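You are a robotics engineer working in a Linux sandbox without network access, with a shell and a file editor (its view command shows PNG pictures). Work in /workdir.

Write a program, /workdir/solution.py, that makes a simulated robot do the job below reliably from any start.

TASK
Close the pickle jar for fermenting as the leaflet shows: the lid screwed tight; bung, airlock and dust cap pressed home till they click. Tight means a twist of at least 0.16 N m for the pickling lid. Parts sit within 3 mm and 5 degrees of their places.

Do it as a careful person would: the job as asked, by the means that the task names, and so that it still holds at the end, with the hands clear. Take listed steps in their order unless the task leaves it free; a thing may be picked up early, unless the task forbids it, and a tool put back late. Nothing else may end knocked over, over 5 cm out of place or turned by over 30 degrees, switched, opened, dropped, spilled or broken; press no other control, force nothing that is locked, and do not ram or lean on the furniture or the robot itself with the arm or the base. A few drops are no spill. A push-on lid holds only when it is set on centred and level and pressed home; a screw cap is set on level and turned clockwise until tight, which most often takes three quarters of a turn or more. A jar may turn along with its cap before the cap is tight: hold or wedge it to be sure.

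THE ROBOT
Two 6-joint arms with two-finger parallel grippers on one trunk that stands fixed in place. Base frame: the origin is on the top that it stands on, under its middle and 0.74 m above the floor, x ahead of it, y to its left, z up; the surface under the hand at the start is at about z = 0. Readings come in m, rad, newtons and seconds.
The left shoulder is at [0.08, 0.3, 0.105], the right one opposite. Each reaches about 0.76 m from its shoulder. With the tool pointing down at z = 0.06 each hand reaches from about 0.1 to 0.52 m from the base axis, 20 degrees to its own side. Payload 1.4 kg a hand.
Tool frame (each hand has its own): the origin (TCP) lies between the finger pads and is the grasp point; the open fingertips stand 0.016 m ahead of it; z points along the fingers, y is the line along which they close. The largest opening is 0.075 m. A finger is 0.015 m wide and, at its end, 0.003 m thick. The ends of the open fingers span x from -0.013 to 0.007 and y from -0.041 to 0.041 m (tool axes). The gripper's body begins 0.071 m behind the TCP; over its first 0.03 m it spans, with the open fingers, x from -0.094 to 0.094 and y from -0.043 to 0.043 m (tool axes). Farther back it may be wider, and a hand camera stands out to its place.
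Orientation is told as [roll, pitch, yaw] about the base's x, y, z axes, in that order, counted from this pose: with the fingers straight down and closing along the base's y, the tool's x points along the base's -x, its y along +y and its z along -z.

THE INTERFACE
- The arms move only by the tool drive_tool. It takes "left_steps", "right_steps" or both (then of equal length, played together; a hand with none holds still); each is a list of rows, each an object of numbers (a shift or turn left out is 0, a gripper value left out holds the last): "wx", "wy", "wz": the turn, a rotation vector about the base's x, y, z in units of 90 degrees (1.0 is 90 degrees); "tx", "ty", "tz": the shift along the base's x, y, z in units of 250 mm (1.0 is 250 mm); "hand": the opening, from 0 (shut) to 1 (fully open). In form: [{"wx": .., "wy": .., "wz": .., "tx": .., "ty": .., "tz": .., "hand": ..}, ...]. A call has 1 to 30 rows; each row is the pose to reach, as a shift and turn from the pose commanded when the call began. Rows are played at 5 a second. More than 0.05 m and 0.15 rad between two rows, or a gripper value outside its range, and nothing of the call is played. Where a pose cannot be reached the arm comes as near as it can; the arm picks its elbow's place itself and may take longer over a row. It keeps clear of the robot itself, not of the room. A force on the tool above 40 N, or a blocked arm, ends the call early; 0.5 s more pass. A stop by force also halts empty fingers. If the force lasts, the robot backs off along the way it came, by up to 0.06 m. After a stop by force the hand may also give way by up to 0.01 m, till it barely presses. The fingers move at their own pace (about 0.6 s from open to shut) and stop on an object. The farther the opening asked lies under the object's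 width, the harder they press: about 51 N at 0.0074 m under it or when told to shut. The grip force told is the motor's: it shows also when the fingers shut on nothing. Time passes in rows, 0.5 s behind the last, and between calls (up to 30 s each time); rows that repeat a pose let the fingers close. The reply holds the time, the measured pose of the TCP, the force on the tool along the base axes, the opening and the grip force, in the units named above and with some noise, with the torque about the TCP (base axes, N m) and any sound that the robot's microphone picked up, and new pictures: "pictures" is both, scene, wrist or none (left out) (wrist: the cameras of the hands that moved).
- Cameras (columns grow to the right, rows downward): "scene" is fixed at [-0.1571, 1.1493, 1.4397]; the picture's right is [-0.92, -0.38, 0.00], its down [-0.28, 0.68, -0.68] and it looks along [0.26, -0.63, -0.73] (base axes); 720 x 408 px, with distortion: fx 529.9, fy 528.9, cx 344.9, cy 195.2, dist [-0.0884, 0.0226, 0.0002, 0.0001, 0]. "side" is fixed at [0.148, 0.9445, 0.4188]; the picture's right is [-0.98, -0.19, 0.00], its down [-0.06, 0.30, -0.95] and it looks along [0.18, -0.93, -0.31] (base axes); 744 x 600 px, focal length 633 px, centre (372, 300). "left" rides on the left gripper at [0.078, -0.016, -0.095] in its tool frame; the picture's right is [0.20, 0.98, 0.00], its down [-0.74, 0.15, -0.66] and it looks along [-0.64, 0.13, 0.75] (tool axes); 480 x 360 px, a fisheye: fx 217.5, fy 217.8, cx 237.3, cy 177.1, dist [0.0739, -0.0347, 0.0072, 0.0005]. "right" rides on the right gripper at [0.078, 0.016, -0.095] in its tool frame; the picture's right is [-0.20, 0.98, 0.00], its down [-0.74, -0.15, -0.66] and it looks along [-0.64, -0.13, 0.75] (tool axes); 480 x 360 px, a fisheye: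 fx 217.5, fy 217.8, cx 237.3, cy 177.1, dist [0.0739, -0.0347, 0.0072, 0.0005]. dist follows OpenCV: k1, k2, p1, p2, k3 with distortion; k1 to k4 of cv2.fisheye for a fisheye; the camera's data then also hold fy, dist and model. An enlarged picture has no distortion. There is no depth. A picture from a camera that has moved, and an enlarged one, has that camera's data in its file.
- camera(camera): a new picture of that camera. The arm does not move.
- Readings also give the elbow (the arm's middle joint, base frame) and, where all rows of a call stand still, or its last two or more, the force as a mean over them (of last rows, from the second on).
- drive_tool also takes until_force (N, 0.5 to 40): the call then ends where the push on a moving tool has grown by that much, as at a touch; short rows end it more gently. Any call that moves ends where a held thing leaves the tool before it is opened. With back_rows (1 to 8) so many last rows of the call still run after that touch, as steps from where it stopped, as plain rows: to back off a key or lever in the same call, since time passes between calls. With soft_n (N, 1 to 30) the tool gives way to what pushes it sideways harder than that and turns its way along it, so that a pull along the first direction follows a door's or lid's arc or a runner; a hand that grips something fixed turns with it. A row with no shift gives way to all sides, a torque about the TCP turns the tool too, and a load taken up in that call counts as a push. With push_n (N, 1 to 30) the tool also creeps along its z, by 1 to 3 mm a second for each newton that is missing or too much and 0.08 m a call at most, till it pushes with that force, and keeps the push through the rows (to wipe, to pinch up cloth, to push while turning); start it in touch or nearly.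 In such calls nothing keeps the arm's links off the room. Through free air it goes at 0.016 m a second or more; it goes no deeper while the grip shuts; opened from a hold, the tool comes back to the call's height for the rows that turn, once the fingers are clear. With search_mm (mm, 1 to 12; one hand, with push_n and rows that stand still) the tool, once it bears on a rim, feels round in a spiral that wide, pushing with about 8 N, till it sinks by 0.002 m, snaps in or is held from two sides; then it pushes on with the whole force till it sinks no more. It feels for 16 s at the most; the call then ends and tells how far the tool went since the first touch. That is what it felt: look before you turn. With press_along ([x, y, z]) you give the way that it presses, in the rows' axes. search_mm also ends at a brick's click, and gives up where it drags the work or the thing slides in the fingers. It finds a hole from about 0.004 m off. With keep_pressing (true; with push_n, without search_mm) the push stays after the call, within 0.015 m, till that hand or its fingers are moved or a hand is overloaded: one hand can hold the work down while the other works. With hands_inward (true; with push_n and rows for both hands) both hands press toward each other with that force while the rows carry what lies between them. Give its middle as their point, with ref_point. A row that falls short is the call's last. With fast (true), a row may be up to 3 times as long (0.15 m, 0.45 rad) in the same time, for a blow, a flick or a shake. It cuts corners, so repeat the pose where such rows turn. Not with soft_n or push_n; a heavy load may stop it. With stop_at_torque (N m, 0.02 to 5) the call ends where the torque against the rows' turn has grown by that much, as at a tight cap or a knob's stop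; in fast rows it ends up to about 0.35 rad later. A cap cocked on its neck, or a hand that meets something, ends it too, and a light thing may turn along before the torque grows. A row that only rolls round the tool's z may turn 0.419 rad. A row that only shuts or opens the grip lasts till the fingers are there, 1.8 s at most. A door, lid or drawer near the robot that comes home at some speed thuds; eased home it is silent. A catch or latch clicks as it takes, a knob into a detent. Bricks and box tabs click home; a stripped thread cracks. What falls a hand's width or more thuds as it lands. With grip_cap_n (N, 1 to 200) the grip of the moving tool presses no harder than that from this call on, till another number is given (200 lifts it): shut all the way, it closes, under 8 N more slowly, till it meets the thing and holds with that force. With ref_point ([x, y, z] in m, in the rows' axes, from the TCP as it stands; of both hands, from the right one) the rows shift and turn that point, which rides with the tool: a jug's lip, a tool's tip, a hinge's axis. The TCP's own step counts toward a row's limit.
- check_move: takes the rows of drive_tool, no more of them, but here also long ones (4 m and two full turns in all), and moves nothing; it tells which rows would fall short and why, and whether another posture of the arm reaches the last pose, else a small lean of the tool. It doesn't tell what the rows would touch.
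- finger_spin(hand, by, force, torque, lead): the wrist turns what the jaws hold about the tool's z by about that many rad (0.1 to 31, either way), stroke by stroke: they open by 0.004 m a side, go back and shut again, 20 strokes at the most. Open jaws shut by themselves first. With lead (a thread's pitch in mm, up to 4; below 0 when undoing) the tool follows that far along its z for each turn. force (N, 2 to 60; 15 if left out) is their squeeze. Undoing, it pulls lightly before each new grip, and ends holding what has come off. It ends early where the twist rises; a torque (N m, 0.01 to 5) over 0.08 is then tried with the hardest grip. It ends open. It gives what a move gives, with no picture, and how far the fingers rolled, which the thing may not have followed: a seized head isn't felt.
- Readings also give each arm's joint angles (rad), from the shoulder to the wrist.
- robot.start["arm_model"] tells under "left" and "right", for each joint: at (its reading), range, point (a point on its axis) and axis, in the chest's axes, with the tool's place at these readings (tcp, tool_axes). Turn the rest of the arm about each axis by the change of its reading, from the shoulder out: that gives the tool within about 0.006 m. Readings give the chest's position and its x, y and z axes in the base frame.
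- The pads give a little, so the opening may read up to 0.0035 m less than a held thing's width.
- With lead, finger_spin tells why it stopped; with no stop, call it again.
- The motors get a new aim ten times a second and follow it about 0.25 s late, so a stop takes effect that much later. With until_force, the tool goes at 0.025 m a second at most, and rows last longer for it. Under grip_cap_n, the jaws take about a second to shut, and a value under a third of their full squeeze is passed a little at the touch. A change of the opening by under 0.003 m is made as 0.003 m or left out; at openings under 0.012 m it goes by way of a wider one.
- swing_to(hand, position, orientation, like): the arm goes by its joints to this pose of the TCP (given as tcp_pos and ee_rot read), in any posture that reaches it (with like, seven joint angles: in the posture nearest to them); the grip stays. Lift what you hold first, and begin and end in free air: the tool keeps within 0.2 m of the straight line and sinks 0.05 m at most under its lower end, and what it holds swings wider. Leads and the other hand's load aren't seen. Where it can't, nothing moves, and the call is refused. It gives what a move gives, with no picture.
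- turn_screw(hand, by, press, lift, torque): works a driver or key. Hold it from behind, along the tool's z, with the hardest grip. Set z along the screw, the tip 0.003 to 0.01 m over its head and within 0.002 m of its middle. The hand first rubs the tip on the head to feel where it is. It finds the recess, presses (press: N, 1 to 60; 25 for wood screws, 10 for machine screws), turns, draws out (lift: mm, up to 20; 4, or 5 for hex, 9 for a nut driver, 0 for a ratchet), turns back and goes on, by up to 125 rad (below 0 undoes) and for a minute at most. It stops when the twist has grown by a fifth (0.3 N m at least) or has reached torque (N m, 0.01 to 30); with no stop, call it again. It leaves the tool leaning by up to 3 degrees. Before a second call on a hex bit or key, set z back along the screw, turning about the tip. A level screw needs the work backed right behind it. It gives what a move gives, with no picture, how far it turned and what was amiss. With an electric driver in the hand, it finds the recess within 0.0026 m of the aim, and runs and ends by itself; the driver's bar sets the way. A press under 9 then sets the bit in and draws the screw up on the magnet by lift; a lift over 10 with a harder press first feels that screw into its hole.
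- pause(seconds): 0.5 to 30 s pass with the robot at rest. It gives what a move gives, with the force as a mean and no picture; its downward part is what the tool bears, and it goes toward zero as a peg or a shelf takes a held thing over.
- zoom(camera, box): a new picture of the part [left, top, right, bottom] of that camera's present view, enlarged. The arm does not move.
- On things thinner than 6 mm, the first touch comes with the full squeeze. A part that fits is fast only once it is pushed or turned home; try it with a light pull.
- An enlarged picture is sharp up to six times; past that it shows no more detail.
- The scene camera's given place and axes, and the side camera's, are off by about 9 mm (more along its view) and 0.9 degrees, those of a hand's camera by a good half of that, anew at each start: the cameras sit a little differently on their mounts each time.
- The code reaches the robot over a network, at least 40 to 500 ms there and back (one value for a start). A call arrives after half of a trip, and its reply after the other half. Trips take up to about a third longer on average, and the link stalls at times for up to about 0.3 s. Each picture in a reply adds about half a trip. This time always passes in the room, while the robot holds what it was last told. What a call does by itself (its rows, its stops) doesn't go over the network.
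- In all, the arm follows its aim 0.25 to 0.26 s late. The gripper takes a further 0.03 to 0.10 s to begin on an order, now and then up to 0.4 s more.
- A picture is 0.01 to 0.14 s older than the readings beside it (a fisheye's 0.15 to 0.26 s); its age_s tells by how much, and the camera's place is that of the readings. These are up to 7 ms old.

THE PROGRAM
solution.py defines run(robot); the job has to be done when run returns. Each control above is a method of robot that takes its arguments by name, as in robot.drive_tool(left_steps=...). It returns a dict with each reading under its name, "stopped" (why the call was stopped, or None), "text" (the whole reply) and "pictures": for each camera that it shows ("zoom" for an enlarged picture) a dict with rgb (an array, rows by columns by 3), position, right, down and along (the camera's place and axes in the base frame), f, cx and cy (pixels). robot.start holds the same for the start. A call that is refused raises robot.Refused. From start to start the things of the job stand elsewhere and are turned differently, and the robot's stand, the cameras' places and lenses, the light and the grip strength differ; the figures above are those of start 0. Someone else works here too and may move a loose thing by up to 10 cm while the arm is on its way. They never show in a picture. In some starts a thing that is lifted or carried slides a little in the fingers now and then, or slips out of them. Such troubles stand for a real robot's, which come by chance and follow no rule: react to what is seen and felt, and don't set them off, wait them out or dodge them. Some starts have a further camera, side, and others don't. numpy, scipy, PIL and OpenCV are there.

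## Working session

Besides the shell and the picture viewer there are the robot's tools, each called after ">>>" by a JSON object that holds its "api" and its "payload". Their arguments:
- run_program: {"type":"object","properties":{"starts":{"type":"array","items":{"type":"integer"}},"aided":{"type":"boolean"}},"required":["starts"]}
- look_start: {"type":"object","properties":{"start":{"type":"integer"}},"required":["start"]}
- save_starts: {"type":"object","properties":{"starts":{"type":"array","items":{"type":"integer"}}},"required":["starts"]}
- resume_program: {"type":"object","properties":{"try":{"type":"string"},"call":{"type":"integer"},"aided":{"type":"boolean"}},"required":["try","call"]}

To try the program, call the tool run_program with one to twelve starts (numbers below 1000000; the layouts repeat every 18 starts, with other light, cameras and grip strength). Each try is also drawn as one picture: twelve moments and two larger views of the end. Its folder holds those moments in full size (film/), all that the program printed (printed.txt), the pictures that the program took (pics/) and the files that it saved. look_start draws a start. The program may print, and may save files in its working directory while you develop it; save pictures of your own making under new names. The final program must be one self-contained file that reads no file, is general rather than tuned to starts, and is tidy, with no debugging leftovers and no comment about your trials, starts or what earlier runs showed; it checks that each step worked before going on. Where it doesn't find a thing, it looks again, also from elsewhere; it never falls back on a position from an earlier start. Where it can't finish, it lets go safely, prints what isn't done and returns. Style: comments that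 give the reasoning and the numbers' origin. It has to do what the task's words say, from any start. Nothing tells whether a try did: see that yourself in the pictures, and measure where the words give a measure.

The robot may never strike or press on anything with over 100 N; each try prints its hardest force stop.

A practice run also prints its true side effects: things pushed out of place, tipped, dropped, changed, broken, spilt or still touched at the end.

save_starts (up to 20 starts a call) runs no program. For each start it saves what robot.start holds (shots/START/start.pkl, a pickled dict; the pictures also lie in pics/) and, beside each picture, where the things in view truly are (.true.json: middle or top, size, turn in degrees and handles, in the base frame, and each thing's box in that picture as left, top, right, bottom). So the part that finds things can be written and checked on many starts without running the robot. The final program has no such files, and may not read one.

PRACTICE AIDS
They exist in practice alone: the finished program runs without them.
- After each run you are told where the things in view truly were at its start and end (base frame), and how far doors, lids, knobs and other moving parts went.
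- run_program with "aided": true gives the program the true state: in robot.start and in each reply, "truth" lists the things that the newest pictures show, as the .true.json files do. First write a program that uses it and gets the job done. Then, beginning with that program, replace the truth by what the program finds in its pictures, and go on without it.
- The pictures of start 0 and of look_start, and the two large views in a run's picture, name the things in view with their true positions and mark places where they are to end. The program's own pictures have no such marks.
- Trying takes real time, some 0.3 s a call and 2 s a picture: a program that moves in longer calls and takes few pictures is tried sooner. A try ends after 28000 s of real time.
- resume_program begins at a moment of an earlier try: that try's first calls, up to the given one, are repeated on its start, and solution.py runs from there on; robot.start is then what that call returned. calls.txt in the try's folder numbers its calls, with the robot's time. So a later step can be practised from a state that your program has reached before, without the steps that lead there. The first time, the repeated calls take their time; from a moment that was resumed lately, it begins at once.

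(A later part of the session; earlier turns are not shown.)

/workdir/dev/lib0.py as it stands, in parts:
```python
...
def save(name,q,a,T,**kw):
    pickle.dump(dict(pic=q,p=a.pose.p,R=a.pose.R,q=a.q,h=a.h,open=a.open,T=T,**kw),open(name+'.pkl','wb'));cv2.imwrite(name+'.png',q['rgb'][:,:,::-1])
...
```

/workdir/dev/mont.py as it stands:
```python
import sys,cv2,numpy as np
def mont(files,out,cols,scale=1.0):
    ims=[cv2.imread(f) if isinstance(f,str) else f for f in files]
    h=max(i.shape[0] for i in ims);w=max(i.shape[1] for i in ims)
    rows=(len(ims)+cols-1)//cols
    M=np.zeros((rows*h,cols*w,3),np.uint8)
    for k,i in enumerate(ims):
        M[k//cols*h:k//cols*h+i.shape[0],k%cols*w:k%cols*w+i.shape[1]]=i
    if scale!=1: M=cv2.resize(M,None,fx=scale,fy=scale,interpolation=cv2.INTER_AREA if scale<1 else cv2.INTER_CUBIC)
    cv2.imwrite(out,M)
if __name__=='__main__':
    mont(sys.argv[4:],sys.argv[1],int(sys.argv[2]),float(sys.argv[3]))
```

>>> {"api": "run_program", "payload": {"starts": [216,217,218,219,220,221,222,223,224,225,226,227]}}

```text
start 216: the program ran to its end; ended at 548 s after 312 calls; force stops 0; side effects: none; picture: runs/039_start216/film.png
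truly, at the start (base frame, m): pressing disc middle [0.39, 0.095, 0.02], turned -143.0 degrees; stoneware weight middle [0.457, 0.36, 0.014], turned -89.0 degrees; day ring middle [0.261, 0.198, 0.006], turned 167.0 degrees; airlock bell middle [0.259, -0.182, 0.017], turned -38.0 degrees; pickling lid middle [0.168, 0.085, 0.021], turned -165.0 degrees; rubber bung middle [0.533, -0.233, 0.013], turned -75.0 degrees; airlock middle [0.225, -0.331, 0.038], turned 50.0 degrees; dust cap middle [0.323, -0.414, 0.007], turned 67.0 degrees; airlock block middle [0.39, -0.29, 0.014], turned -90.0 degrees; pickle jar middle [0.35, -0.07, 0.086], turned -90.0 degrees; pickling leaflet middle [0.66, 0.245, 0.133], turned -92.0 degrees; canning jar middle [0.7, -0.49, 0.059], turned -76.0 degrees; canning jar middle [0.67, -0.6, 0.059], turned -101.0 degrees
truly, at the end (base frame, m): pressing disc middle [0.351, -0.07, 0.14], turned -148.0 degrees; stoneware weight middle [0.35, -0.07, 0.139], turned -150.0 degrees; day ring middle [0.35, -0.071, 0.173], turned 140.0 degrees; airlock bell middle [0.351, -0.071, 0.23], turned -111.0 degrees; pickling lid middle [0.35, -0.07, 0.17], turned 67.0 degrees; rubber bung middle [0.35, -0.07, 0.19], turned -43.0 degrees; airlock middle [0.35, -0.07, 0.221], turned 32.0 degrees; dust cap middle [0.35, -0.07, 0.256], turned 131.0 degrees; airlock block middle [0.39, -0.29, 0.014], turned -90.0 degrees; pickle jar middle [0.35, -0.07, 0.086], turned -92.0 degrees; pickling leaflet middle [0.66, 0.245, 0.133], turned -92.0 degrees; canning jar middle [0.67, -0.6, 0.059], turned -101.0 degrees; canning jar middle [0.7, -0.49, 0.059], turned -76.0 degrees
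The jar is closed: the lid is tight, and the bung, the airlock and the cap are home.

start 217: the program ran to its end; ended at 838 s after 394 calls; force stops 0; side effects: none; picture: runs/039_start217/film.png
truly, at the start (base frame, m): pressing disc middle [0.287, 0.231, 0.02], turned -99.0 degrees; stoneware weight middle [0.451, -0.343, 0.014], turned 55.0 degrees; day ring middle [0.217, -0.016, 0.006], turned -100.0 degrees; airlock bell middle [0.139, -0.428, 0.017], turned -114.0 degrees; pickling lid middle [0.409, -0.014, 0.021], turned -177.0 degrees; rubber bung middle [0.545, -0.218, 0.013], turned 61.0 degrees; airlock middle [0.281, -0.252, 0.038], turned 58.0 degrees; dust cap middle [0.131, -0.371, 0.007], turned 177.0 degrees; airlock block middle [0.44, -0.44, 0.014], turned -90.0 degrees; pickle jar middle [0.4, -0.22, 0.086], turned -90.0 degrees; pickling leaflet middle [0.63, 0.053, 0.133], turned -98.0 degrees
truly, at the end (base frame, m): pressing disc middle [0.399, -0.221, 0.14], turned -154.0 degrees; stoneware weight middle [0.399, -0.222, 0.139], turned 172.0 degrees; day ring middle [0.4, -0.221, 0.173], turned -149.0 degrees; airlock bell middle [0.4, -0.22, 0.23], turned -92.0 degrees; pickling lid middle [0.4, -0.22, 0.17], turned 40.0 degrees; rubber bung middle [0.4, -0.22, 0.19], turned 10.0 degrees; airlock middle [0.4, -0.22, 0.221], turned -10.0 degrees; dust cap middle [0.4, -0.22, 0.256], turned 166.0 degrees; airlock block middle [0.44, -0.44, 0.014], turned -90.0 degrees; pickle jar middle [0.4, -0.22, 0.086], turned -92.0 degrees; pressing plunger middle [0.4, 0.79, 0.05], turned -90.0 degrees
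The jar is closed: the lid is tight, and the bung, the airlock and the cap are home.

start 218: the program ran to its end; ended at 565 s after 296 calls; force stops 0; side effects: none; picture: runs/039_start218/film.png
truly, at the start (base frame, m): pressing disc middle [0.347, 0.067, 0.02], turned 88.0 degrees; stoneware weight middle [0.318, -0.039, 0.014], turned -166.0 degrees; day ring middle [0.265, 0.163, 0.006], turned -137.0 degrees; airlock bell middle [0.35, -0.663, 0.017], turned 143.0 degrees; pickling lid middle [0.114, -0.096, 0.021], turned 72.0 degrees; rubber bung middle [0.341, -0.272, 0.013], turned -94.0 degrees; airlock middle [0.225, -0.449, 0.038], turned 27.0 degrees; dust cap middle [0.204, -0.235, 0.007], turned 125.0 degrees; airlock block middle [0.39, -0.39, 0.014], turned -90.0 degrees; pickle jar middle [0.35, -0.17, 0.086], turned -90.0 degrees; pickling leaflet middle [0.585, 0.053, 0.133], turned -92.0 degrees; canning jar middle [0.7, -0.59, 0.059], turned -76.0 degrees
truly, at the end (base frame, m): pressing disc middle [0.35, -0.171, 0.14], turned 57.0 degrees; stoneware weight middle [0.349, -0.171, 0.139], turned 166.0 degrees; day ring middle [0.35, -0.171, 0.173], turned 179.0 degrees; airlock bell middle [0.351, -0.171, 0.23], turned -141.0 degrees; pickling lid middle [0.35, -0.17, 0.17], turned -163.0 degrees; rubber bung middle [0.35, -0.17, 0.19], turned -154.0 degrees; airlock middle [0.35, -0.17, 0.221], turned 163.0 degrees; dust cap middle [0.35, -0.17, 0.256], turned -149.0 degrees; airlock block middle [0.39, -0.39, 0.014], turned -90.0 degrees; pickle jar middle [0.35, -0.17, 0.086], turned -92.0 degrees; pressing plunger middle [0.35, 0.84, 0.05], turned -90.0 degrees
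The jar is closed: the lid is tight, and the bung, the airlock and the cap are home.

start 219: the program ran to its end; ended at 690 s after 354 calls; force stops 0; side effects: none; picture: runs/039_start219/film.png
truly, at the start (base frame, m): pressing disc middle [0.167, 0.026, 0.02], turned -16.0 degrees; stoneware weight middle [0.079, 0.089, 0.014], turned -27.0 degrees; day ring middle [0.278, 0.249, 0.006], turned -61.0 degrees; airlock bell middle [0.318, -0.405, 0.017], turned 68.0 degrees; pickling lid middle [0.359, 0.104, 0.021], turned 53.0 degrees; rubber bung middle [0.168, -0.183, 0.013], turned 82.0 degrees; airlock middle [0.514, -0.186, 0.038], turned 134.0 degrees; dust cap middle [0.288, -0.276, 0.007], turned 44.0 degrees; airlock block middle [0.39, -0.29, 0.014], turned -90.0 degrees; pickle jar middle [0.35, -0.07, 0.086], turned -90.0 degrees; pickling leaflet middle [0.587, 0.109, 0.133], turned -80.0 degrees; canning jar middle [0.7, -0.49, 0.059], turned -76.0 degrees; canning jar middle [0.67, -0.6, 0.059], turned -101.0 degrees
truly, at the end (base frame, m): pressing disc middle [0.349, -0.07, 0.14], turned -53.0 degrees; stoneware weight middle [0.349, -0.069, 0.139], turned 53.0 degrees; day ring middle [0.349, -0.07, 0.173], turned -92.0 degrees; airlock bell middle [0.349, -0.071, 0.23], turned 172.0 degrees; pickling lid middle [0.35, -0.07, 0.17], turned -59.0 degrees; rubber bung middle [0.35, -0.07, 0.19], turned 106.0 degrees; airlock middle [0.35, -0.07, 0.221], turned 159.0 degrees; dust cap middle [0.35, -0.07, 0.256], turned 130.0 degrees; airlock block middle [0.39, -0.29, 0.014], turned -90.0 degrees; pickle jar middle [0.35, -0.07, 0.086], turned -92.0 degrees
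The jar is closed: the lid is tight, and the bung, the airlock and the cap are home.

start 220: the program ran to its end; ended at 820 s after 415 calls; force stops 0; side effects: none; picture: runs/039_start220/film.png
truly, at the start (base frame, m): pressing disc middle [0.407, 0.252, 0.02], turned -14.0 degrees; stoneware weight middle [0.157, 0.041, 0.014], turned 141.0 degrees; day ring middle [0.337, 0.373, 0.006], turned -106.0 degrees; airlock bell middle [0.454, -0.14, 0.017], turned 133.0 degrees; pickling lid middle [0.49, 0.127, 0.021], turned 107.0 degrees; rubber bung middle [0.288, 0.083, 0.013], turned 41.0 degrees; airlock middle [0.323, -0.452, 0.038], turned -153.0 degrees; dust cap middle [0.338, -0.383, 0.007], turned -2.0 degrees; airlock block middle [0.44, -0.24, 0.014], turned -90.0 degrees; pickle jar middle [0.4, -0.02, 0.086], turned -90.0 degrees; pickling leaflet middle [0.694, 0.271, 0.133], turned -91.0 degrees; canning jar middle [0.75, -0.44, 0.059], turned -76.0 degrees; canning jar middle [0.72, -0.55, 0.059], turned -101.0 degrees
truly, at the end (base frame, m): pressing disc middle [0.399, -0.02, 0.14], turned -52.0 degrees; stoneware weight middle [0.399, -0.02, 0.139], turned 107.0 degrees; day ring middle [0.4, -0.02, 0.173], turned -11.0 degrees; pickling lid middle [0.4, -0.02, 0.17], turned -14.0 degrees; rubber bung middle [0.4, -0.02, 0.19], turned 20.0 degrees; airlock middle [0.4, -0.02, 0.221], turned -81.0 degrees; dust cap middle [0.4, -0.02, 0.256], turned 56.0 degrees; airlock block middle [0.44, -0.24, 0.014], turned -90.0 degrees
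The jar is closed: the lid is tight, and the bung, the airlock and the cap are home.

start 221: the program ran to its end; ended at 593 s after 304 calls; force stops 0; side effects: none; picture: runs/039_start221/film.png
truly, at the start (base frame, m): pressing disc middle [0.221, 0.081, 0.02], turned -86.0 degrees; stoneware weight middle [0.311, 0.211, 0.014], turned -37.0 degrees; day ring middle [0.542, -0.036, 0.006], turned 164.0 degrees; airlock bell middle [0.319, -0.175, 0.017], turned 91.0 degrees; pickling lid middle [0.327, 0.375, 0.021], turned -76.0 degrees; rubber bung middle [0.494, -0.36, 0.013], turned -32.0 degrees; airlock middle [0.272, -0.336, 0.038], turned 146.0 degrees; dust cap middle [0.348, -0.417, 0.007], turned -170.0 degrees; airlock block middle [0.39, -0.24, 0.014], turned -90.0 degrees; pickling leaflet middle [0.628, 0.302, 0.133], turned -89.0 degrees; pickle jar middle [0.35, -0.02, 0.086], turned -90.0 degrees; canning jar middle [0.7, -0.44, 0.059], turned -76.0 degrees; canning jar middle [0.67, -0.55, 0.059], turned -101.0 degrees
truly, at the end (base frame, m): pressing disc middle [0.348, -0.02, 0.14], turned -110.0 degrees; stoneware weight middle [0.349, -0.02, 0.139], turned -66.0 degrees; day ring middle [0.351, -0.021, 0.173], turned 170.0 degrees; airlock bell middle [0.35, -0.019, 0.23], turned 148.0 degrees; pickling lid middle [0.35, -0.02, 0.17], turned 129.0 degrees; rubber bung middle [0.35, -0.02, 0.19], turned 14.0 degrees; airlock middle [0.35, -0.02, 0.221], turned -91.0 degrees; dust cap middle [0.35, -0.02, 0.256], turned -104.0 degrees; airlock block middle [0.39, -0.24, 0.014], turned -90.0 degrees; pickling leaflet middle [0.628, 0.302, 0.133], turned -89.0 degrees; canning jar middle [0.67, -0.55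, 0.059], turned -101.0 degrees
The jar is closed: the lid is tight, and the bung, the airlock and the cap are home.

start 222: the program ran to its end; ended at 878 s after 423 calls; force stops 0; side effects: none; picture: runs/039_start222/film.png
truly, at the start (base frame, m): pressing disc middle [0.592, -0.085, 0.02], turned -69.0 degrees; stoneware weight middle [0.47, 0.273, 0.014], turned 162.0 degrees; day ring middle [0.37, 0.033, 0.006], turned 164.0 degrees; airlock bell middle [0.243, -0.392, 0.017], turned 141.0 degrees; pickling lid middle [0.429, 0.152, 0.021], turned -64.0 degrees; rubber bung middle [0.475, -0.263, 0.013], turned -121.0 degrees; airlock middle [0.266, -0.142, 0.038], turned -7.0 degrees; dust cap middle [0.445, -0.45, 0.007], turned 136.0 degrees; airlock block middle [0.44, -0.34, 0.014], turned -90.0 degrees; pickle jar middle [0.4, -0.12, 0.086], turned -90.0 degrees; pickling leaflet middle [0.692, 0.213, 0.133], turned -91.0 degrees
truly, at the end (base frame, m): pressing disc middle [0.4, -0.12, 0.14], turned -103.0 degrees; stoneware weight middle [0.4, -0.12, 0.139], turned 54.0 degrees; day ring middle [0.401, -0.121, 0.173], turned 151.0 degrees; airlock bell middle [0.4, -0.119, 0.23], turned 114.0 degrees; pickling lid middle [0.4, -0.12, 0.17], turned -177.0 degrees; rubber bung middle [0.4, -0.12, 0.19], turned 63.0 degrees; airlock middle [0.4, -0.12, 0.221], turned -7.0 degrees; dust cap middle [0.4, -0.12, 0.256], turned 104.0 degrees; airlock block middle [0.451, -0.34, 0.014], turned -90.0 degrees; pickle jar middle [0.4, -0.12, 0.086], turned -92.0 degrees
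The jar is closed: the lid is tight, and the bung, the airlock and the cap are home.

start 223: the program ran to its end; ended at 517 s after 313 calls; force stops 0; side effects: none; picture: runs/039_start223/film.png
truly, at the start (base frame, m): pressing disc middle [0.287, 0.103, 0.02], turned 11.0 degrees; stoneware weight middle [0.264, 0.21, 0.014], turned -148.0 degrees; day ring middle [0.388, 0.06, 0.006], turned 83.0 degrees; airlock bell middle [0.226, -0.307, 0.017], turned -61.0 degrees; pickling lid middle [0.154, 0.002, 0.021], turned 127.0 degrees; rubber bung middle [0.412, -0.109, 0.013], turned -11.0 degrees; airlock middle [0.479, -0.103, 0.038], turned 35.0 degrees; dust cap middle [0.154, -0.167, 0.007], turned -53.0 degrees; airlock block middle [0.34, -0.29, 0.014], turned -90.0 degrees; pickling leaflet middle [0.559, 0.211, 0.133], turned -96.0 degrees; pickle jar middle [0.3, -0.07, 0.086], turned -90.0 degrees; canning jar middle [0.65, -0.49, 0.059], turned -76.0 degrees; canning jar middle [0.62, -0.6, 0.059], turned -101.0 degrees
truly, at the end (base frame, m): pressing disc middle [0.3, -0.071, 0.14], turned -9.0 degrees; stoneware weight middle [0.299, -0.071, 0.139], turned -175.0 degrees; day ring middle [0.3, -0.07, 0.173], turned 45.0 degrees; airlock bell middle [0.299, -0.069, 0.23], turned -37.0 degrees; pickling lid middle [0.3, -0.07, 0.17], turned 61.0 degrees; rubber bung middle [0.3, -0.07, 0.19], turned 6.0 degrees; airlock middle [0.3, -0.07, 0.221], turned 44.0 degrees; dust cap middle [0.3, -0.07, 0.256], turned -17.0 degrees; airlock block middle [0.34, -0.29, 0.014], turned -90.0 degrees; pickling leaflet middle [0.559, 0.211, 0.133], turned -96.0 degrees; pickle jar middle [0.3, -0.07, 0.086], turned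 -92.0 degrees; canning jar middle [0.65, -0.49, 0.059], turned -76.0 degrees; canning jar middle [0.62, -0.6, 0.059], turned -101.0 degrees
The jar is closed: the lid is tight, and the bung, the airlock and the cap are home.

start 224: the program ran to its end; ended at 566 s after 315 calls; force stops 0; side effects: none; picture: runs/039_start224/film.png
truly, at the start (base frame, m): pressing disc middle [0.224, 0.124, 0.02], turned -148.0 degrees; stoneware weight middle [0.2, -0.015, 0.014], turned 27.0 degrees; day ring middle [0.392, 0.23, 0.006], turned -84.0 degrees; airlock bell middle [0.346, -0.387, 0.017], turned -72.0 degrees; pickling lid middle [0.35, 0.024, 0.021], turned -78.0 degrees; rubber bung middle [0.399, -0.489, 0.013], turned -82.0 degrees; airlock middle [0.544, -0.133, 0.038], turned -98.0 degrees; dust cap middle [0.326, -0.325, 0.007], turned 165.0 degrees; airlock block middle [0.44, -0.34, 0.014], turned -90.0 degrees; pickle jar middle [0.4, -0.12, 0.086], turned -90.0 degrees; pickling leaflet middle [0.668, 0.166, 0.133], turned -95.0 degrees; canning jar middle [0.75, -0.54, 0.059], turned -76.0 degrees
truly, at the end (base frame, m): pressing disc middle [0.401, -0.119, 0.14], turned 169.0 degrees; stoneware weight middle [0.4, -0.119, 0.139], turned -12.0 degrees; day ring middle [0.4, -0.12, 0.173], turned -115.0 degrees; airlock bell middle [0.4, -0.119, 0.23], turned 2.0 degrees; pickling lid middle [0.4, -0.12, 0.17], turned 170.0 degrees; rubber bung middle [0.4, -0.12, 0.19], turned -24.0 degrees; airlock middle [0.4, -0.12, 0.221], turned -45.0 degrees; dust cap middle [0.4, -0.12, 0.256], turned -161.0 degrees; airlock block middle [0.44, -0.34, 0.014], turned -90.0 degrees; pickle jar middle [0.4, -0.12,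 0.086], turned -92.0 degrees
The jar is closed: the lid is tight, and the bung, the airlock and the cap are home.

start 225: the program ran to its end; ended at 530 s after 312 calls; force stops 0; side effects: none; picture: runs/039_start225/film.png
truly, at the start (base frame, m): pressing disc middle [0.285, 0.215, 0.02], turned 171.0 degrees; stoneware weight middle [0.156, 0.138, 0.014], turned -95.0 degrees; day ring middle [0.444, 0.036, 0.006], turned 140.0 degrees; airlock bell middle [0.121, -0.132, 0.017], turned -162.0 degrees; pickling lid middle [0.18, 0.043, 0.021], turned 171.0 degrees; rubber bung middle [0.43, -0.356, 0.013], turned 100.0 degrees; airlock middle [0.463, -0.051, 0.038], turned -114.0 degrees; dust cap middle [0.223, -0.139, 0.007], turned -170.0 degrees; pickling leaflet middle [0.529, 0.33, 0.133], turned -88.0 degrees; airlock block middle [0.34, -0.24, 0.014], turned -90.0 degrees; canning jar middle [0.65, -0.44, 0.059], turned -76.0 degrees; pickle jar middle [0.3, -0.02, 0.086], turned -90.0 degrees; canning jar middle [0.62, -0.55, 0.059], turned -101.0 degrees
truly, at the end (base frame, m): pressing disc middle [0.299, -0.02, 0.14], turned 135.0 degrees; day ring middle [0.299, -0.019, 0.173], turned 161.0 degrees; airlock bell middle [0.3, -0.02, 0.23], turned -124.0 degrees; pickling lid middle [0.3, -0.02, 0.17], turned 62.0 degrees; rubber bung middle [0.3, -0.02, 0.19], turned 157.0 degrees; airlock middle [0.3, -0.02, 0.221], turned -95.0 degrees; dust cap middle [0.3, -0.02, 0.256], turned 137.0 degrees; airlock block middle [0.34, -0.24, 0.014], turned -90.0 degrees; pickling leaflet middle [0.529, 0.33, 0.133], turned -88.0 degrees; canning jar middle [0.62, -0.55, 0.059], turned -101.0 degrees; canning jar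 middle [0.65, -0.44, 0.059], turned -76.0 degrees; pickle jar middle [0.3, -0.02, 0.086], turned -92.0 degrees
The jar is closed: the lid is tight, and the bung, the airlock and the cap are home.

start 226: the program ran to its end; ended at 599 s after 325 calls; force stops 0; side effects: none; picture: runs/039_start226/film.png
truly, at the start (base frame, m): pressing disc middle [0.389, 0.232, 0.02], turned 86.0 degrees; stoneware weight middle [0.477, 0.094, 0.014], turned -65.0 degrees; day ring middle [0.339, 0.096, 0.006], turned -57.0 degrees; airlock bell middle [0.361, -0.23, 0.017], turned -131.0 degrees; pickling lid middle [0.194, 0.04, 0.021], turned 112.0 degrees; rubber bung middle [0.432, -0.146, 0.013], turned 178.0 degrees; airlock middle [0.222, -0.208, 0.038], turned -106.0 degrees; dust cap middle [0.395, -0.393, 0.007], turned 109.0 degrees; airlock block middle [0.44, -0.24, 0.014], turned -90.0 degrees; pickle jar middle [0.4, -0.02, 0.086], turned -90.0 degrees; pickling leaflet middle [0.679, 0.166, 0.133], turned -79.0 degrees; canning jar middle [0.75, -0.44, 0.059], turned -76.0 degrees; canning jar middle [0.72, -0.55, 0.059], turned -101.0 degrees
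truly, at the end (base frame, m): pressing disc middle [0.4, -0.019, 0.14], turned 53.0 degrees; stoneware weight middle [0.4, -0.02, 0.139], turned -64.0 degrees; day ring middle [0.4, -0.02, 0.173], turned -35.0 degrees; airlock bell middle [0.402, -0.021, 0.23], turned -96.0 degrees; pickling lid middle [0.4, -0.02, 0.17], turned 39.0 degrees; rubber bung middle [0.4, -0.02, 0.19], turned 112.0 degrees; airlock middle [0.4, -0.02, 0.221], turned -79.0 degrees; dust cap middle [0.4, -0.02, 0.256], turned 162.0 degrees; airlock block middle [0.44, -0.24, 0.014], turned -90.0 degrees
The jar is closed: the lid is tight, and the bung, the airlock and the cap are home.

start 227: the program ran to its end; ended at 579 s after 314 calls; force stops 0; side effects: none; picture: runs/039_start227/film.png
truly, at the start (base frame, m): pressing disc middle [0.139, 0.531, 0.02], turned -88.0 degrees; stoneware weight middle [0.299, 0.071, 0.014], turned -30.0 degrees; day ring middle [0.34, 0.677, 0.006], turned -147.0 degrees; airlock bell middle [0.121, 0.048, 0.017], turned 116.0 degrees; pickling lid middle [0.395, 0.36, 0.021], turned -111.0 degrees; rubber bung middle [0.213, 0.149, 0.013], turned -129.0 degrees; airlock middle [0.286, -0.101, 0.038], turned 173.0 degrees; dust cap middle [0.334, -0.234, 0.007], turned -122.0 degrees; pickle jar middle [0.4, 0.18, 0.086], turned -90.0 degrees; airlock block middle [0.44, -0.04, 0.014], turned -90.0 degrees; canning jar middle [0.72, -0.35, 0.059], turned -101.0 degrees; pickling leaflet middle [0.659, 0.525, 0.133], turned -84.0 degrees; canning jar middle [0.75, -0.24, 0.059], turned -76.0 degrees
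truly, at the end (base frame, m): pressing disc middle [0.398, 0.181, 0.14], turned 177.0 degrees; stoneware weight middle [0.399, 0.181, 0.139], turned 13.0 degrees; day ring middle [0.399, 0.18, 0.173], turned 138.0 degrees; airlock bell middle [0.399, 0.18, 0.23], turned -146.0 degrees; pickling lid middle [0.4, 0.18, 0.17], turned 127.0 degrees; rubber bung middle [0.4, 0.18, 0.19], turned 165.0 degrees; airlock middle [0.4, 0.18, 0.221], turned -145.0 degrees; dust cap middle [0.4, 0.18, 0.256], turned -76.0 degrees; pickle jar middle [0.4, 0.18, 0.086], turned -92.0 degrees; pickling leaflet middle [0.659, 0.525, 0.133], turned -84.0 degrees
The jar is closed: the lid is tight, and the bung, the airlock and the cap are home.
```

```bash
cd /workdir && ls runs/039_start222 && head -5 runs/039_start222/calls.txt && grep -n -i -E 'snap|pop|thud|crack|torque' runs/039_start222/calls.txt | head -30; ls runs/039_start222/pics | tail -5; cat runs/039_start222/printed.txt | tail -5
```

```text
calls.txt
film
film.png
pics
printed.txt
solution.py
1 0.2 s zoom
2 0.7 s zoom
3 1.3 s zoom
4 1.7 s zoom
5 4.5 s drive_tool
454_zoom.png
456_zoom.json
456_zoom.png
472_zoom.json
472_zoom.png
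The jar is closed: the lid is tight, and the bung, the airlock and the cap are home.
```

View /workdir/runs/039_start220/film.png

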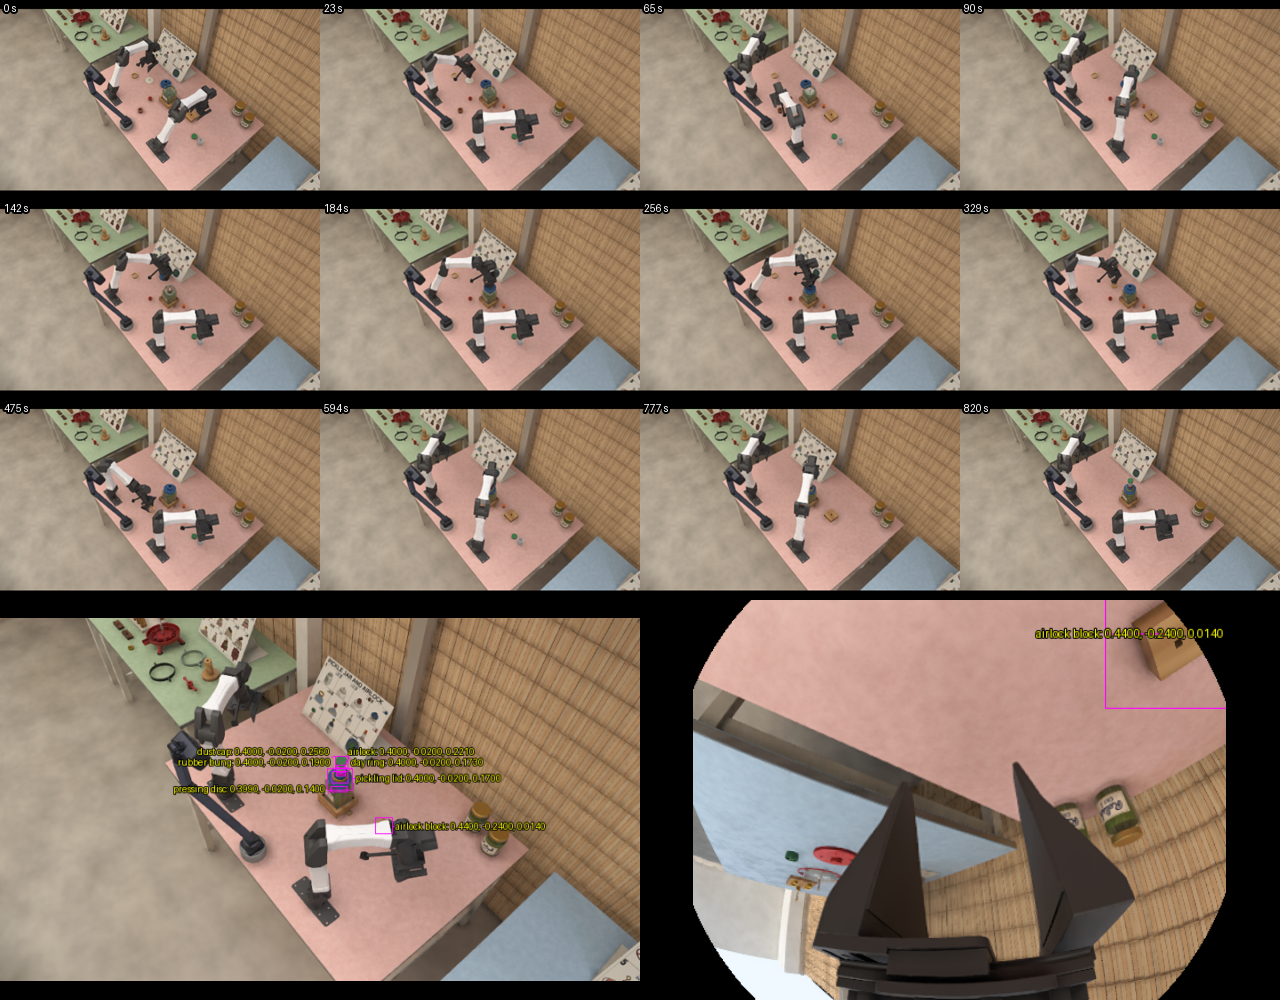

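```bash
cd /workdir && f=""; for s in $(seq 216 227); do f="$f $(ls runs/039_start$s/pics/*zoom.png | tail -1)"; done; python dev/mont.py pics/m.jpg 4 0.6 $f; python -c "
from PIL import Image; print(Image.open('pics/m.jpg').size)"; for s in $(seq 216 227); do echo $s $(grep -c pause runs/039_start$s/calls.txt) $(grep -c camera runs/039_start$s/calls.txt); done
```

```text
(1152, 864)
216 0 10
217 0 17
218 0 10
219 1 24
220 3 22
221 0 10
222 1 25
223 0 10
224 1 12
225 0 9
226 1 11
227 0 16
```

View /workdir/pics/m.jpg

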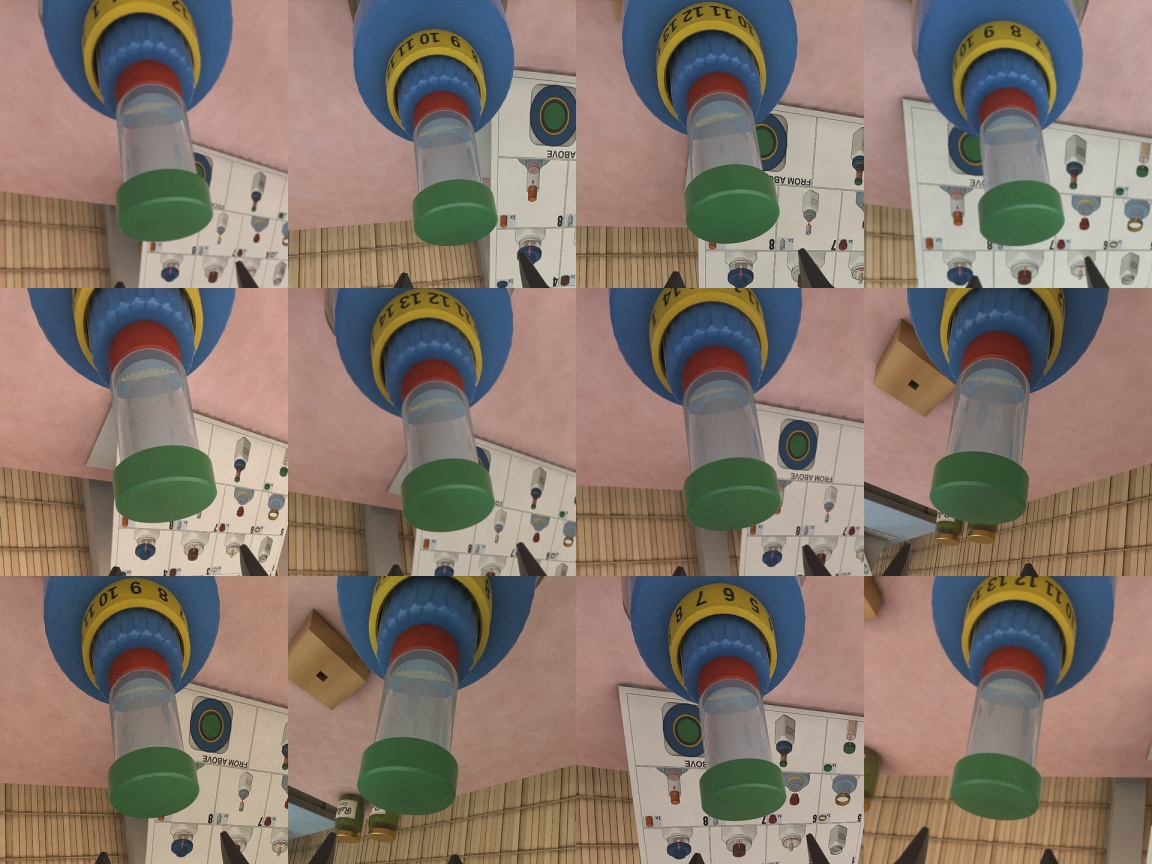

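View /workdir/runs/039_start222/film.png

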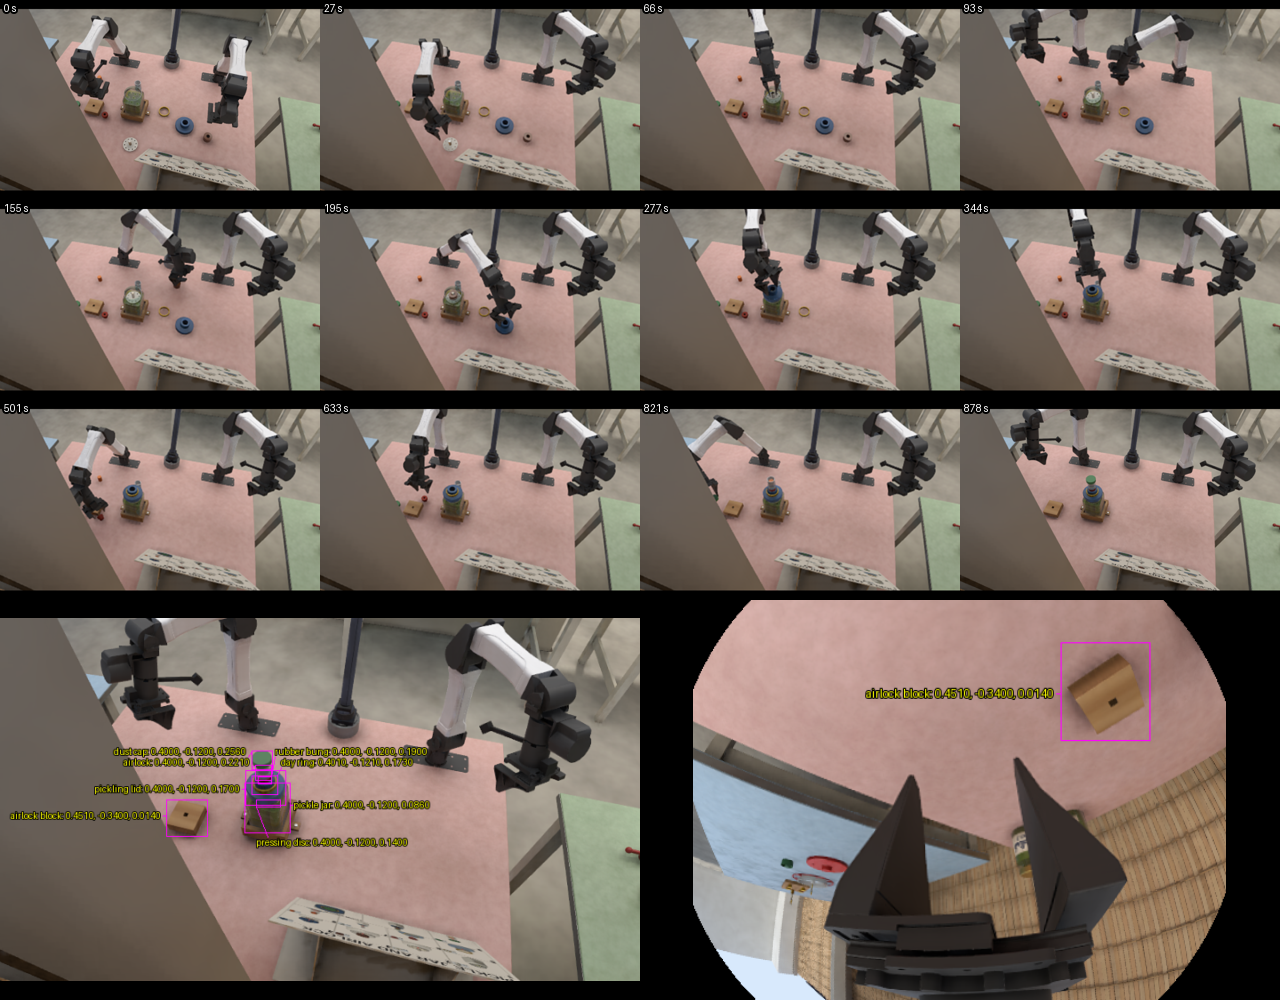

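```bash
cd /workdir && cat > dev/slips.py <<'EOF'
import sys,glob,os,re
# lists the pictures just before and after each pause of a run
out=[]
for d in sorted(glob.glob(f'/workdir/runs/{sys.argv[1]}*')):
    calls=[l.split() for l in open(d+'/calls.txt')]
    pics=sorted([p for p in glob.glob(d+'/pics/*.png')],key=lambda p:int(os.path.basename(p).split('_')[0]))
    pics=[p for p in pics if not os.path.basename(p).startswith('000_')]
    n=0
    for c in calls:
        if c[3] in('zoom','camera'): n+=1
        if c[3]=='pause':
            print(d,c,[os.path.basename(p) for p in pics[n-2:n+2]],file=sys.stderr); out+=pics[n-2:n+2]
    print(d,n,len(pics),file=sys.stderr) if n!=len(pics) else 0
print(' '.join(out))
EOF
f=$(python dev/slips.py 039); python - $f <<'EOF'
import sys
from PIL import Image,ImageDraw
fs=sys.argv[1:];W=4;S=260
im=Image.new('RGB',(W*S,((len(fs)+W-1)//W)*S))
for i,f in enumerate(fs):
    a=Image.open(f).convert('RGB');a.thumbnail((S,S));ImageDraw.Draw(a).text((2,2),f.split('start')[1].replace('/pics/',' '),fill=(0,255,255));im.paste(a,((i%W)*S,(i//W)*S))
im.save('/workdir/pics/m.jpg',quality=88)
EOF
```

```text
/workdir/runs/039_start219 ['285', '546.5', 's', 'pause'] ['321_zoom.png', '323_zoom.png', '330_right.png', '331_zoom.png']
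/workdir/runs/039_start220 ['174', '308.0', 's', 'pause'] ['199_zoom.png', '203_zoom.png', '208_left.png', '210_left.png']
/workdir/runs/039_start220 ['193', '355.6', 's', 'pause'] ['220_zoom.png', '225_zoom.png', '229_left.png', '230_zoom.png']
/workdir/runs/039_start220 ['375', '734.6', 's', 'pause'] ['415_zoom.png', '419_zoom.png', '424_right.png', '426_right.png']
/workdir/runs/039_start222 ['213', '371.8', 's', 'pause'] ['240_zoom.png', '245_zoom.png', '249_right.png', '251_right.png']
/workdir/runs/039_start224 ['205', '346.2', 's', 'pause'] ['233_zoom.png', '237_zoom.png', '241_right.png', '244_right.png']
/workdir/runs/039_start226 ['28', '40.6', 's', 'pause'] ['025_zoom.png', '027_zoom.png', '035_left.png', '036_zoom.png']
```

View /workdir/pics/m.jpg

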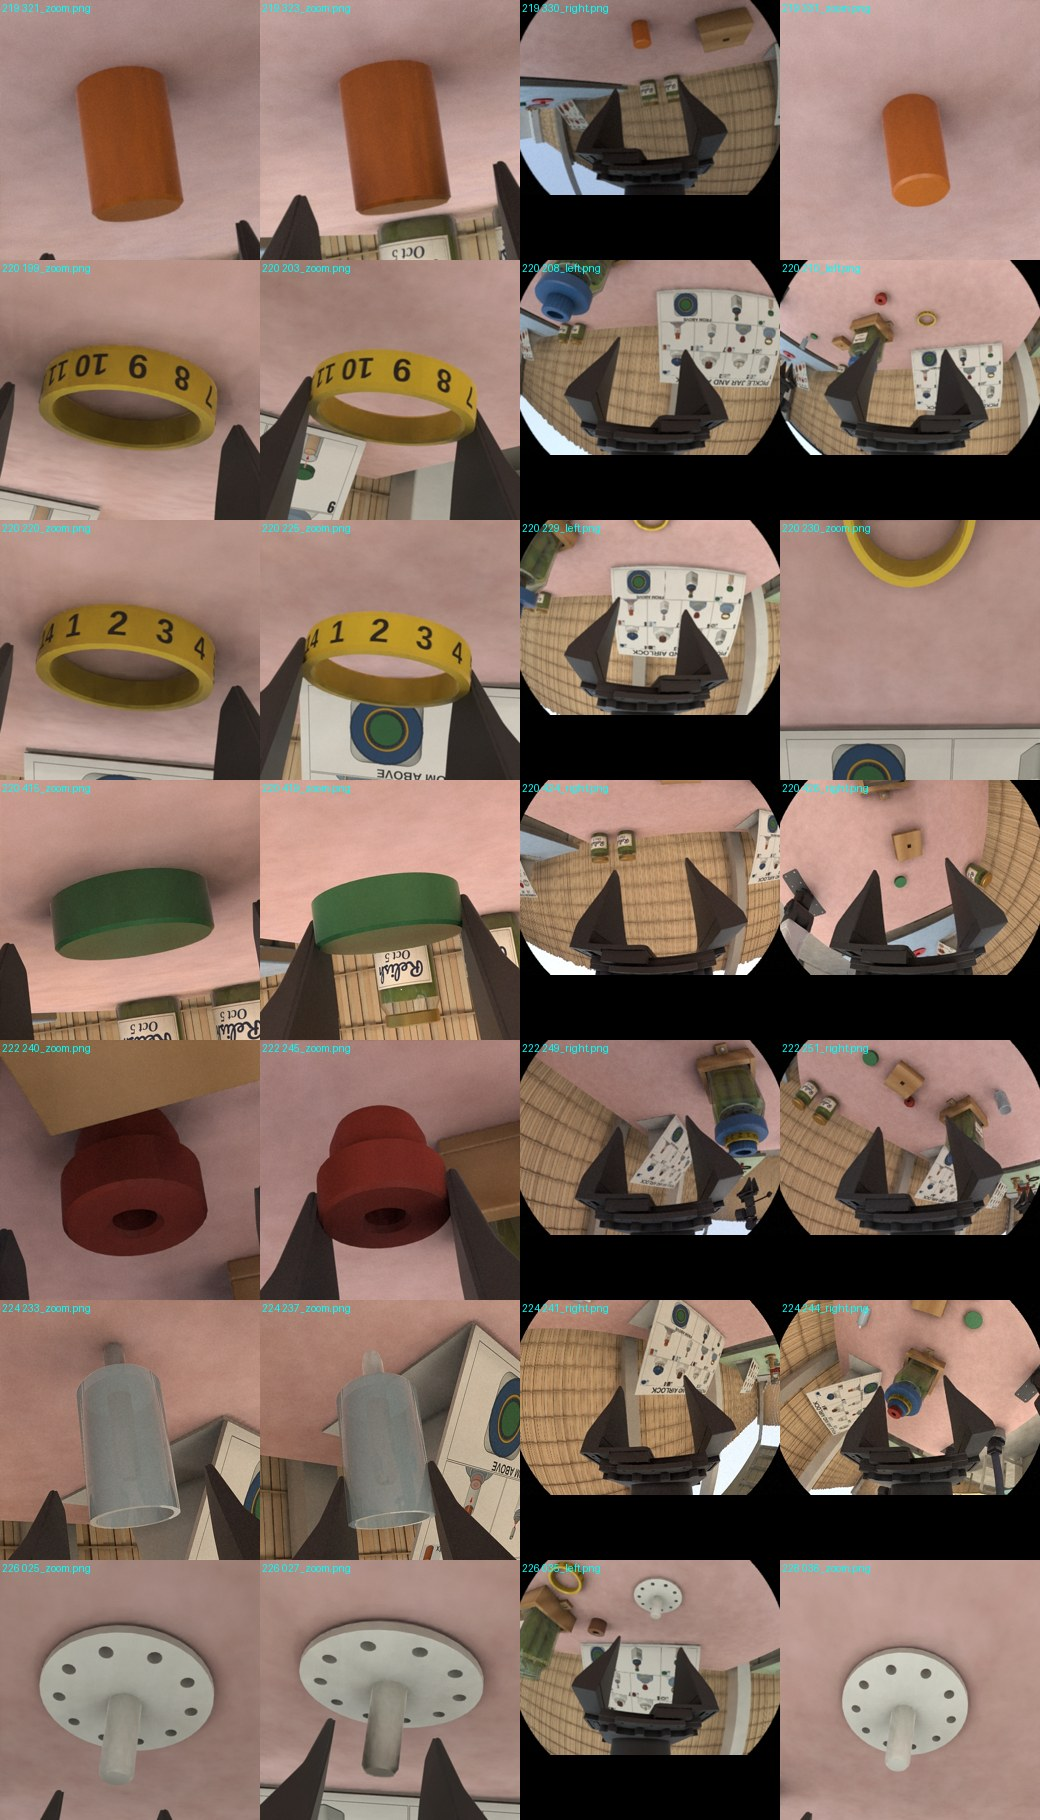

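```bash
cd /workdir && cat > dev/sheet.py <<'EOF'
import sys
from PIL import Image,ImageDraw
W,S=int(sys.argv[1]),int(sys.argv[2]);fs=sys.argv[3:]
im=Image.new('RGB',(W*S,((len(fs)+W-1)//W)*S))
for i,f in enumerate(fs):
    a=Image.open(f).convert('RGB');a.thumbnail((S,S));ImageDraw.Draw(a).text((2,2),f.split('start')[1].replace('/pics/',' '),fill=(0,255,255));im.paste(a,((i%W)*S,(i//W)*S))
im.save('/workdir/pics/m.jpg',quality=88)
EOF
f=$(ls runs/039_start222/pics/*.png | awk -F/ '{n=$4+0; if(n>=236&&n<=340)print}'); python dev/sheet.py 8 190 $f; sed -n 205,300p runs/039_start222/calls.txt | awk '{printf "%s:%s:%s ",$1,$2,$4}'
```

```text
205:356.9:drive_tool 206:357.0:zoom 207:359.0:drive_tool 208:362.0:drive_tool 209:363.8:drive_tool 210:363.9:zoom 211:366.5:drive_tool 212:368.1:drive_tool 213:371.8:pause 214:371.9:camera 215:374.4:drive_tool 216:374.6:camera 217:374.8:zoom 218:384.3:zoom 219:394.9:drive_tool 220:395.0:camera 221:395.3:zoom 222:409.3:drive_tool 223:409.4:zoom 224:413.6:drive_tool 225:413.9:camera 226:414.1:zoom 227:427.1:zoom 228:440.8:drive_tool 229:440.9:camera 230:441.2:zoom 231:455.6:drive_tool 232:455.7:zoom 233:460.6:drive_tool 234:460.7:camera 235:460.9:zoom 236:473.4:zoom 237:488.0:drive_tool 238:488.2:camera 239:488.5:zoom 240:501.1:drive_tool 241:501.3:zoom 242:506.2:drive_tool 243:506.3:camera 244:506.7:zoom 245:518.7:zoom 246:532.5:drive_tool 247:532.6:camera 248:532.9:zoom 249:544.9:drive_tool 250:545.0:zoom 251:548.0:drive_tool 252:548.1:zoom 253:549.9:drive_tool 254:552.8:drive_tool 255:555.3:drive_tool 256:555.4:zoom 257:562.1:drive_tool 258:562.3:zoom 259:565.1:drive_tool 260:567.4:drive_tool 261:568.9:drive_tool 262:571.1:drive_tool 263:571.2:zoom 264:580.4:drive_tool 265:580.6:camera 266:580.9:zoom 267:591.6:drive_tool 268:591.7:zoom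 269:594.6:drive_tool 270:594.8:zoom 271:596.5:drive_tool 272:599.4:drive_tool 273:601.6:drive_tool 274:601.8:zoom 275:609.5:drive_tool 276:610.5:drive_tool 277:610.6:zoom 278:613.0:drive_tool 279:615.2:drive_tool 280:616.6:drive_tool 281:618.8:drive_tool 282:618.9:zoom 283:633.1:drive_tool 284:633.3:camera 285:633.6:zoom 286:643.3:drive_tool 287:643.4:zoom 288:645.4:drive_tool 289:645.5:zoom 290:647.1:drive_tool 291:650.1:drive_tool 292:652.1:drive_tool 293:652.2:zoom 294:655.9:drive_tool 295:656.0:zoom 296:658.3:drive_tool 297:658.5:zoom 298:660.7:drive_tool 299:660.8:zoom 300:664.3:drive_tool 
```

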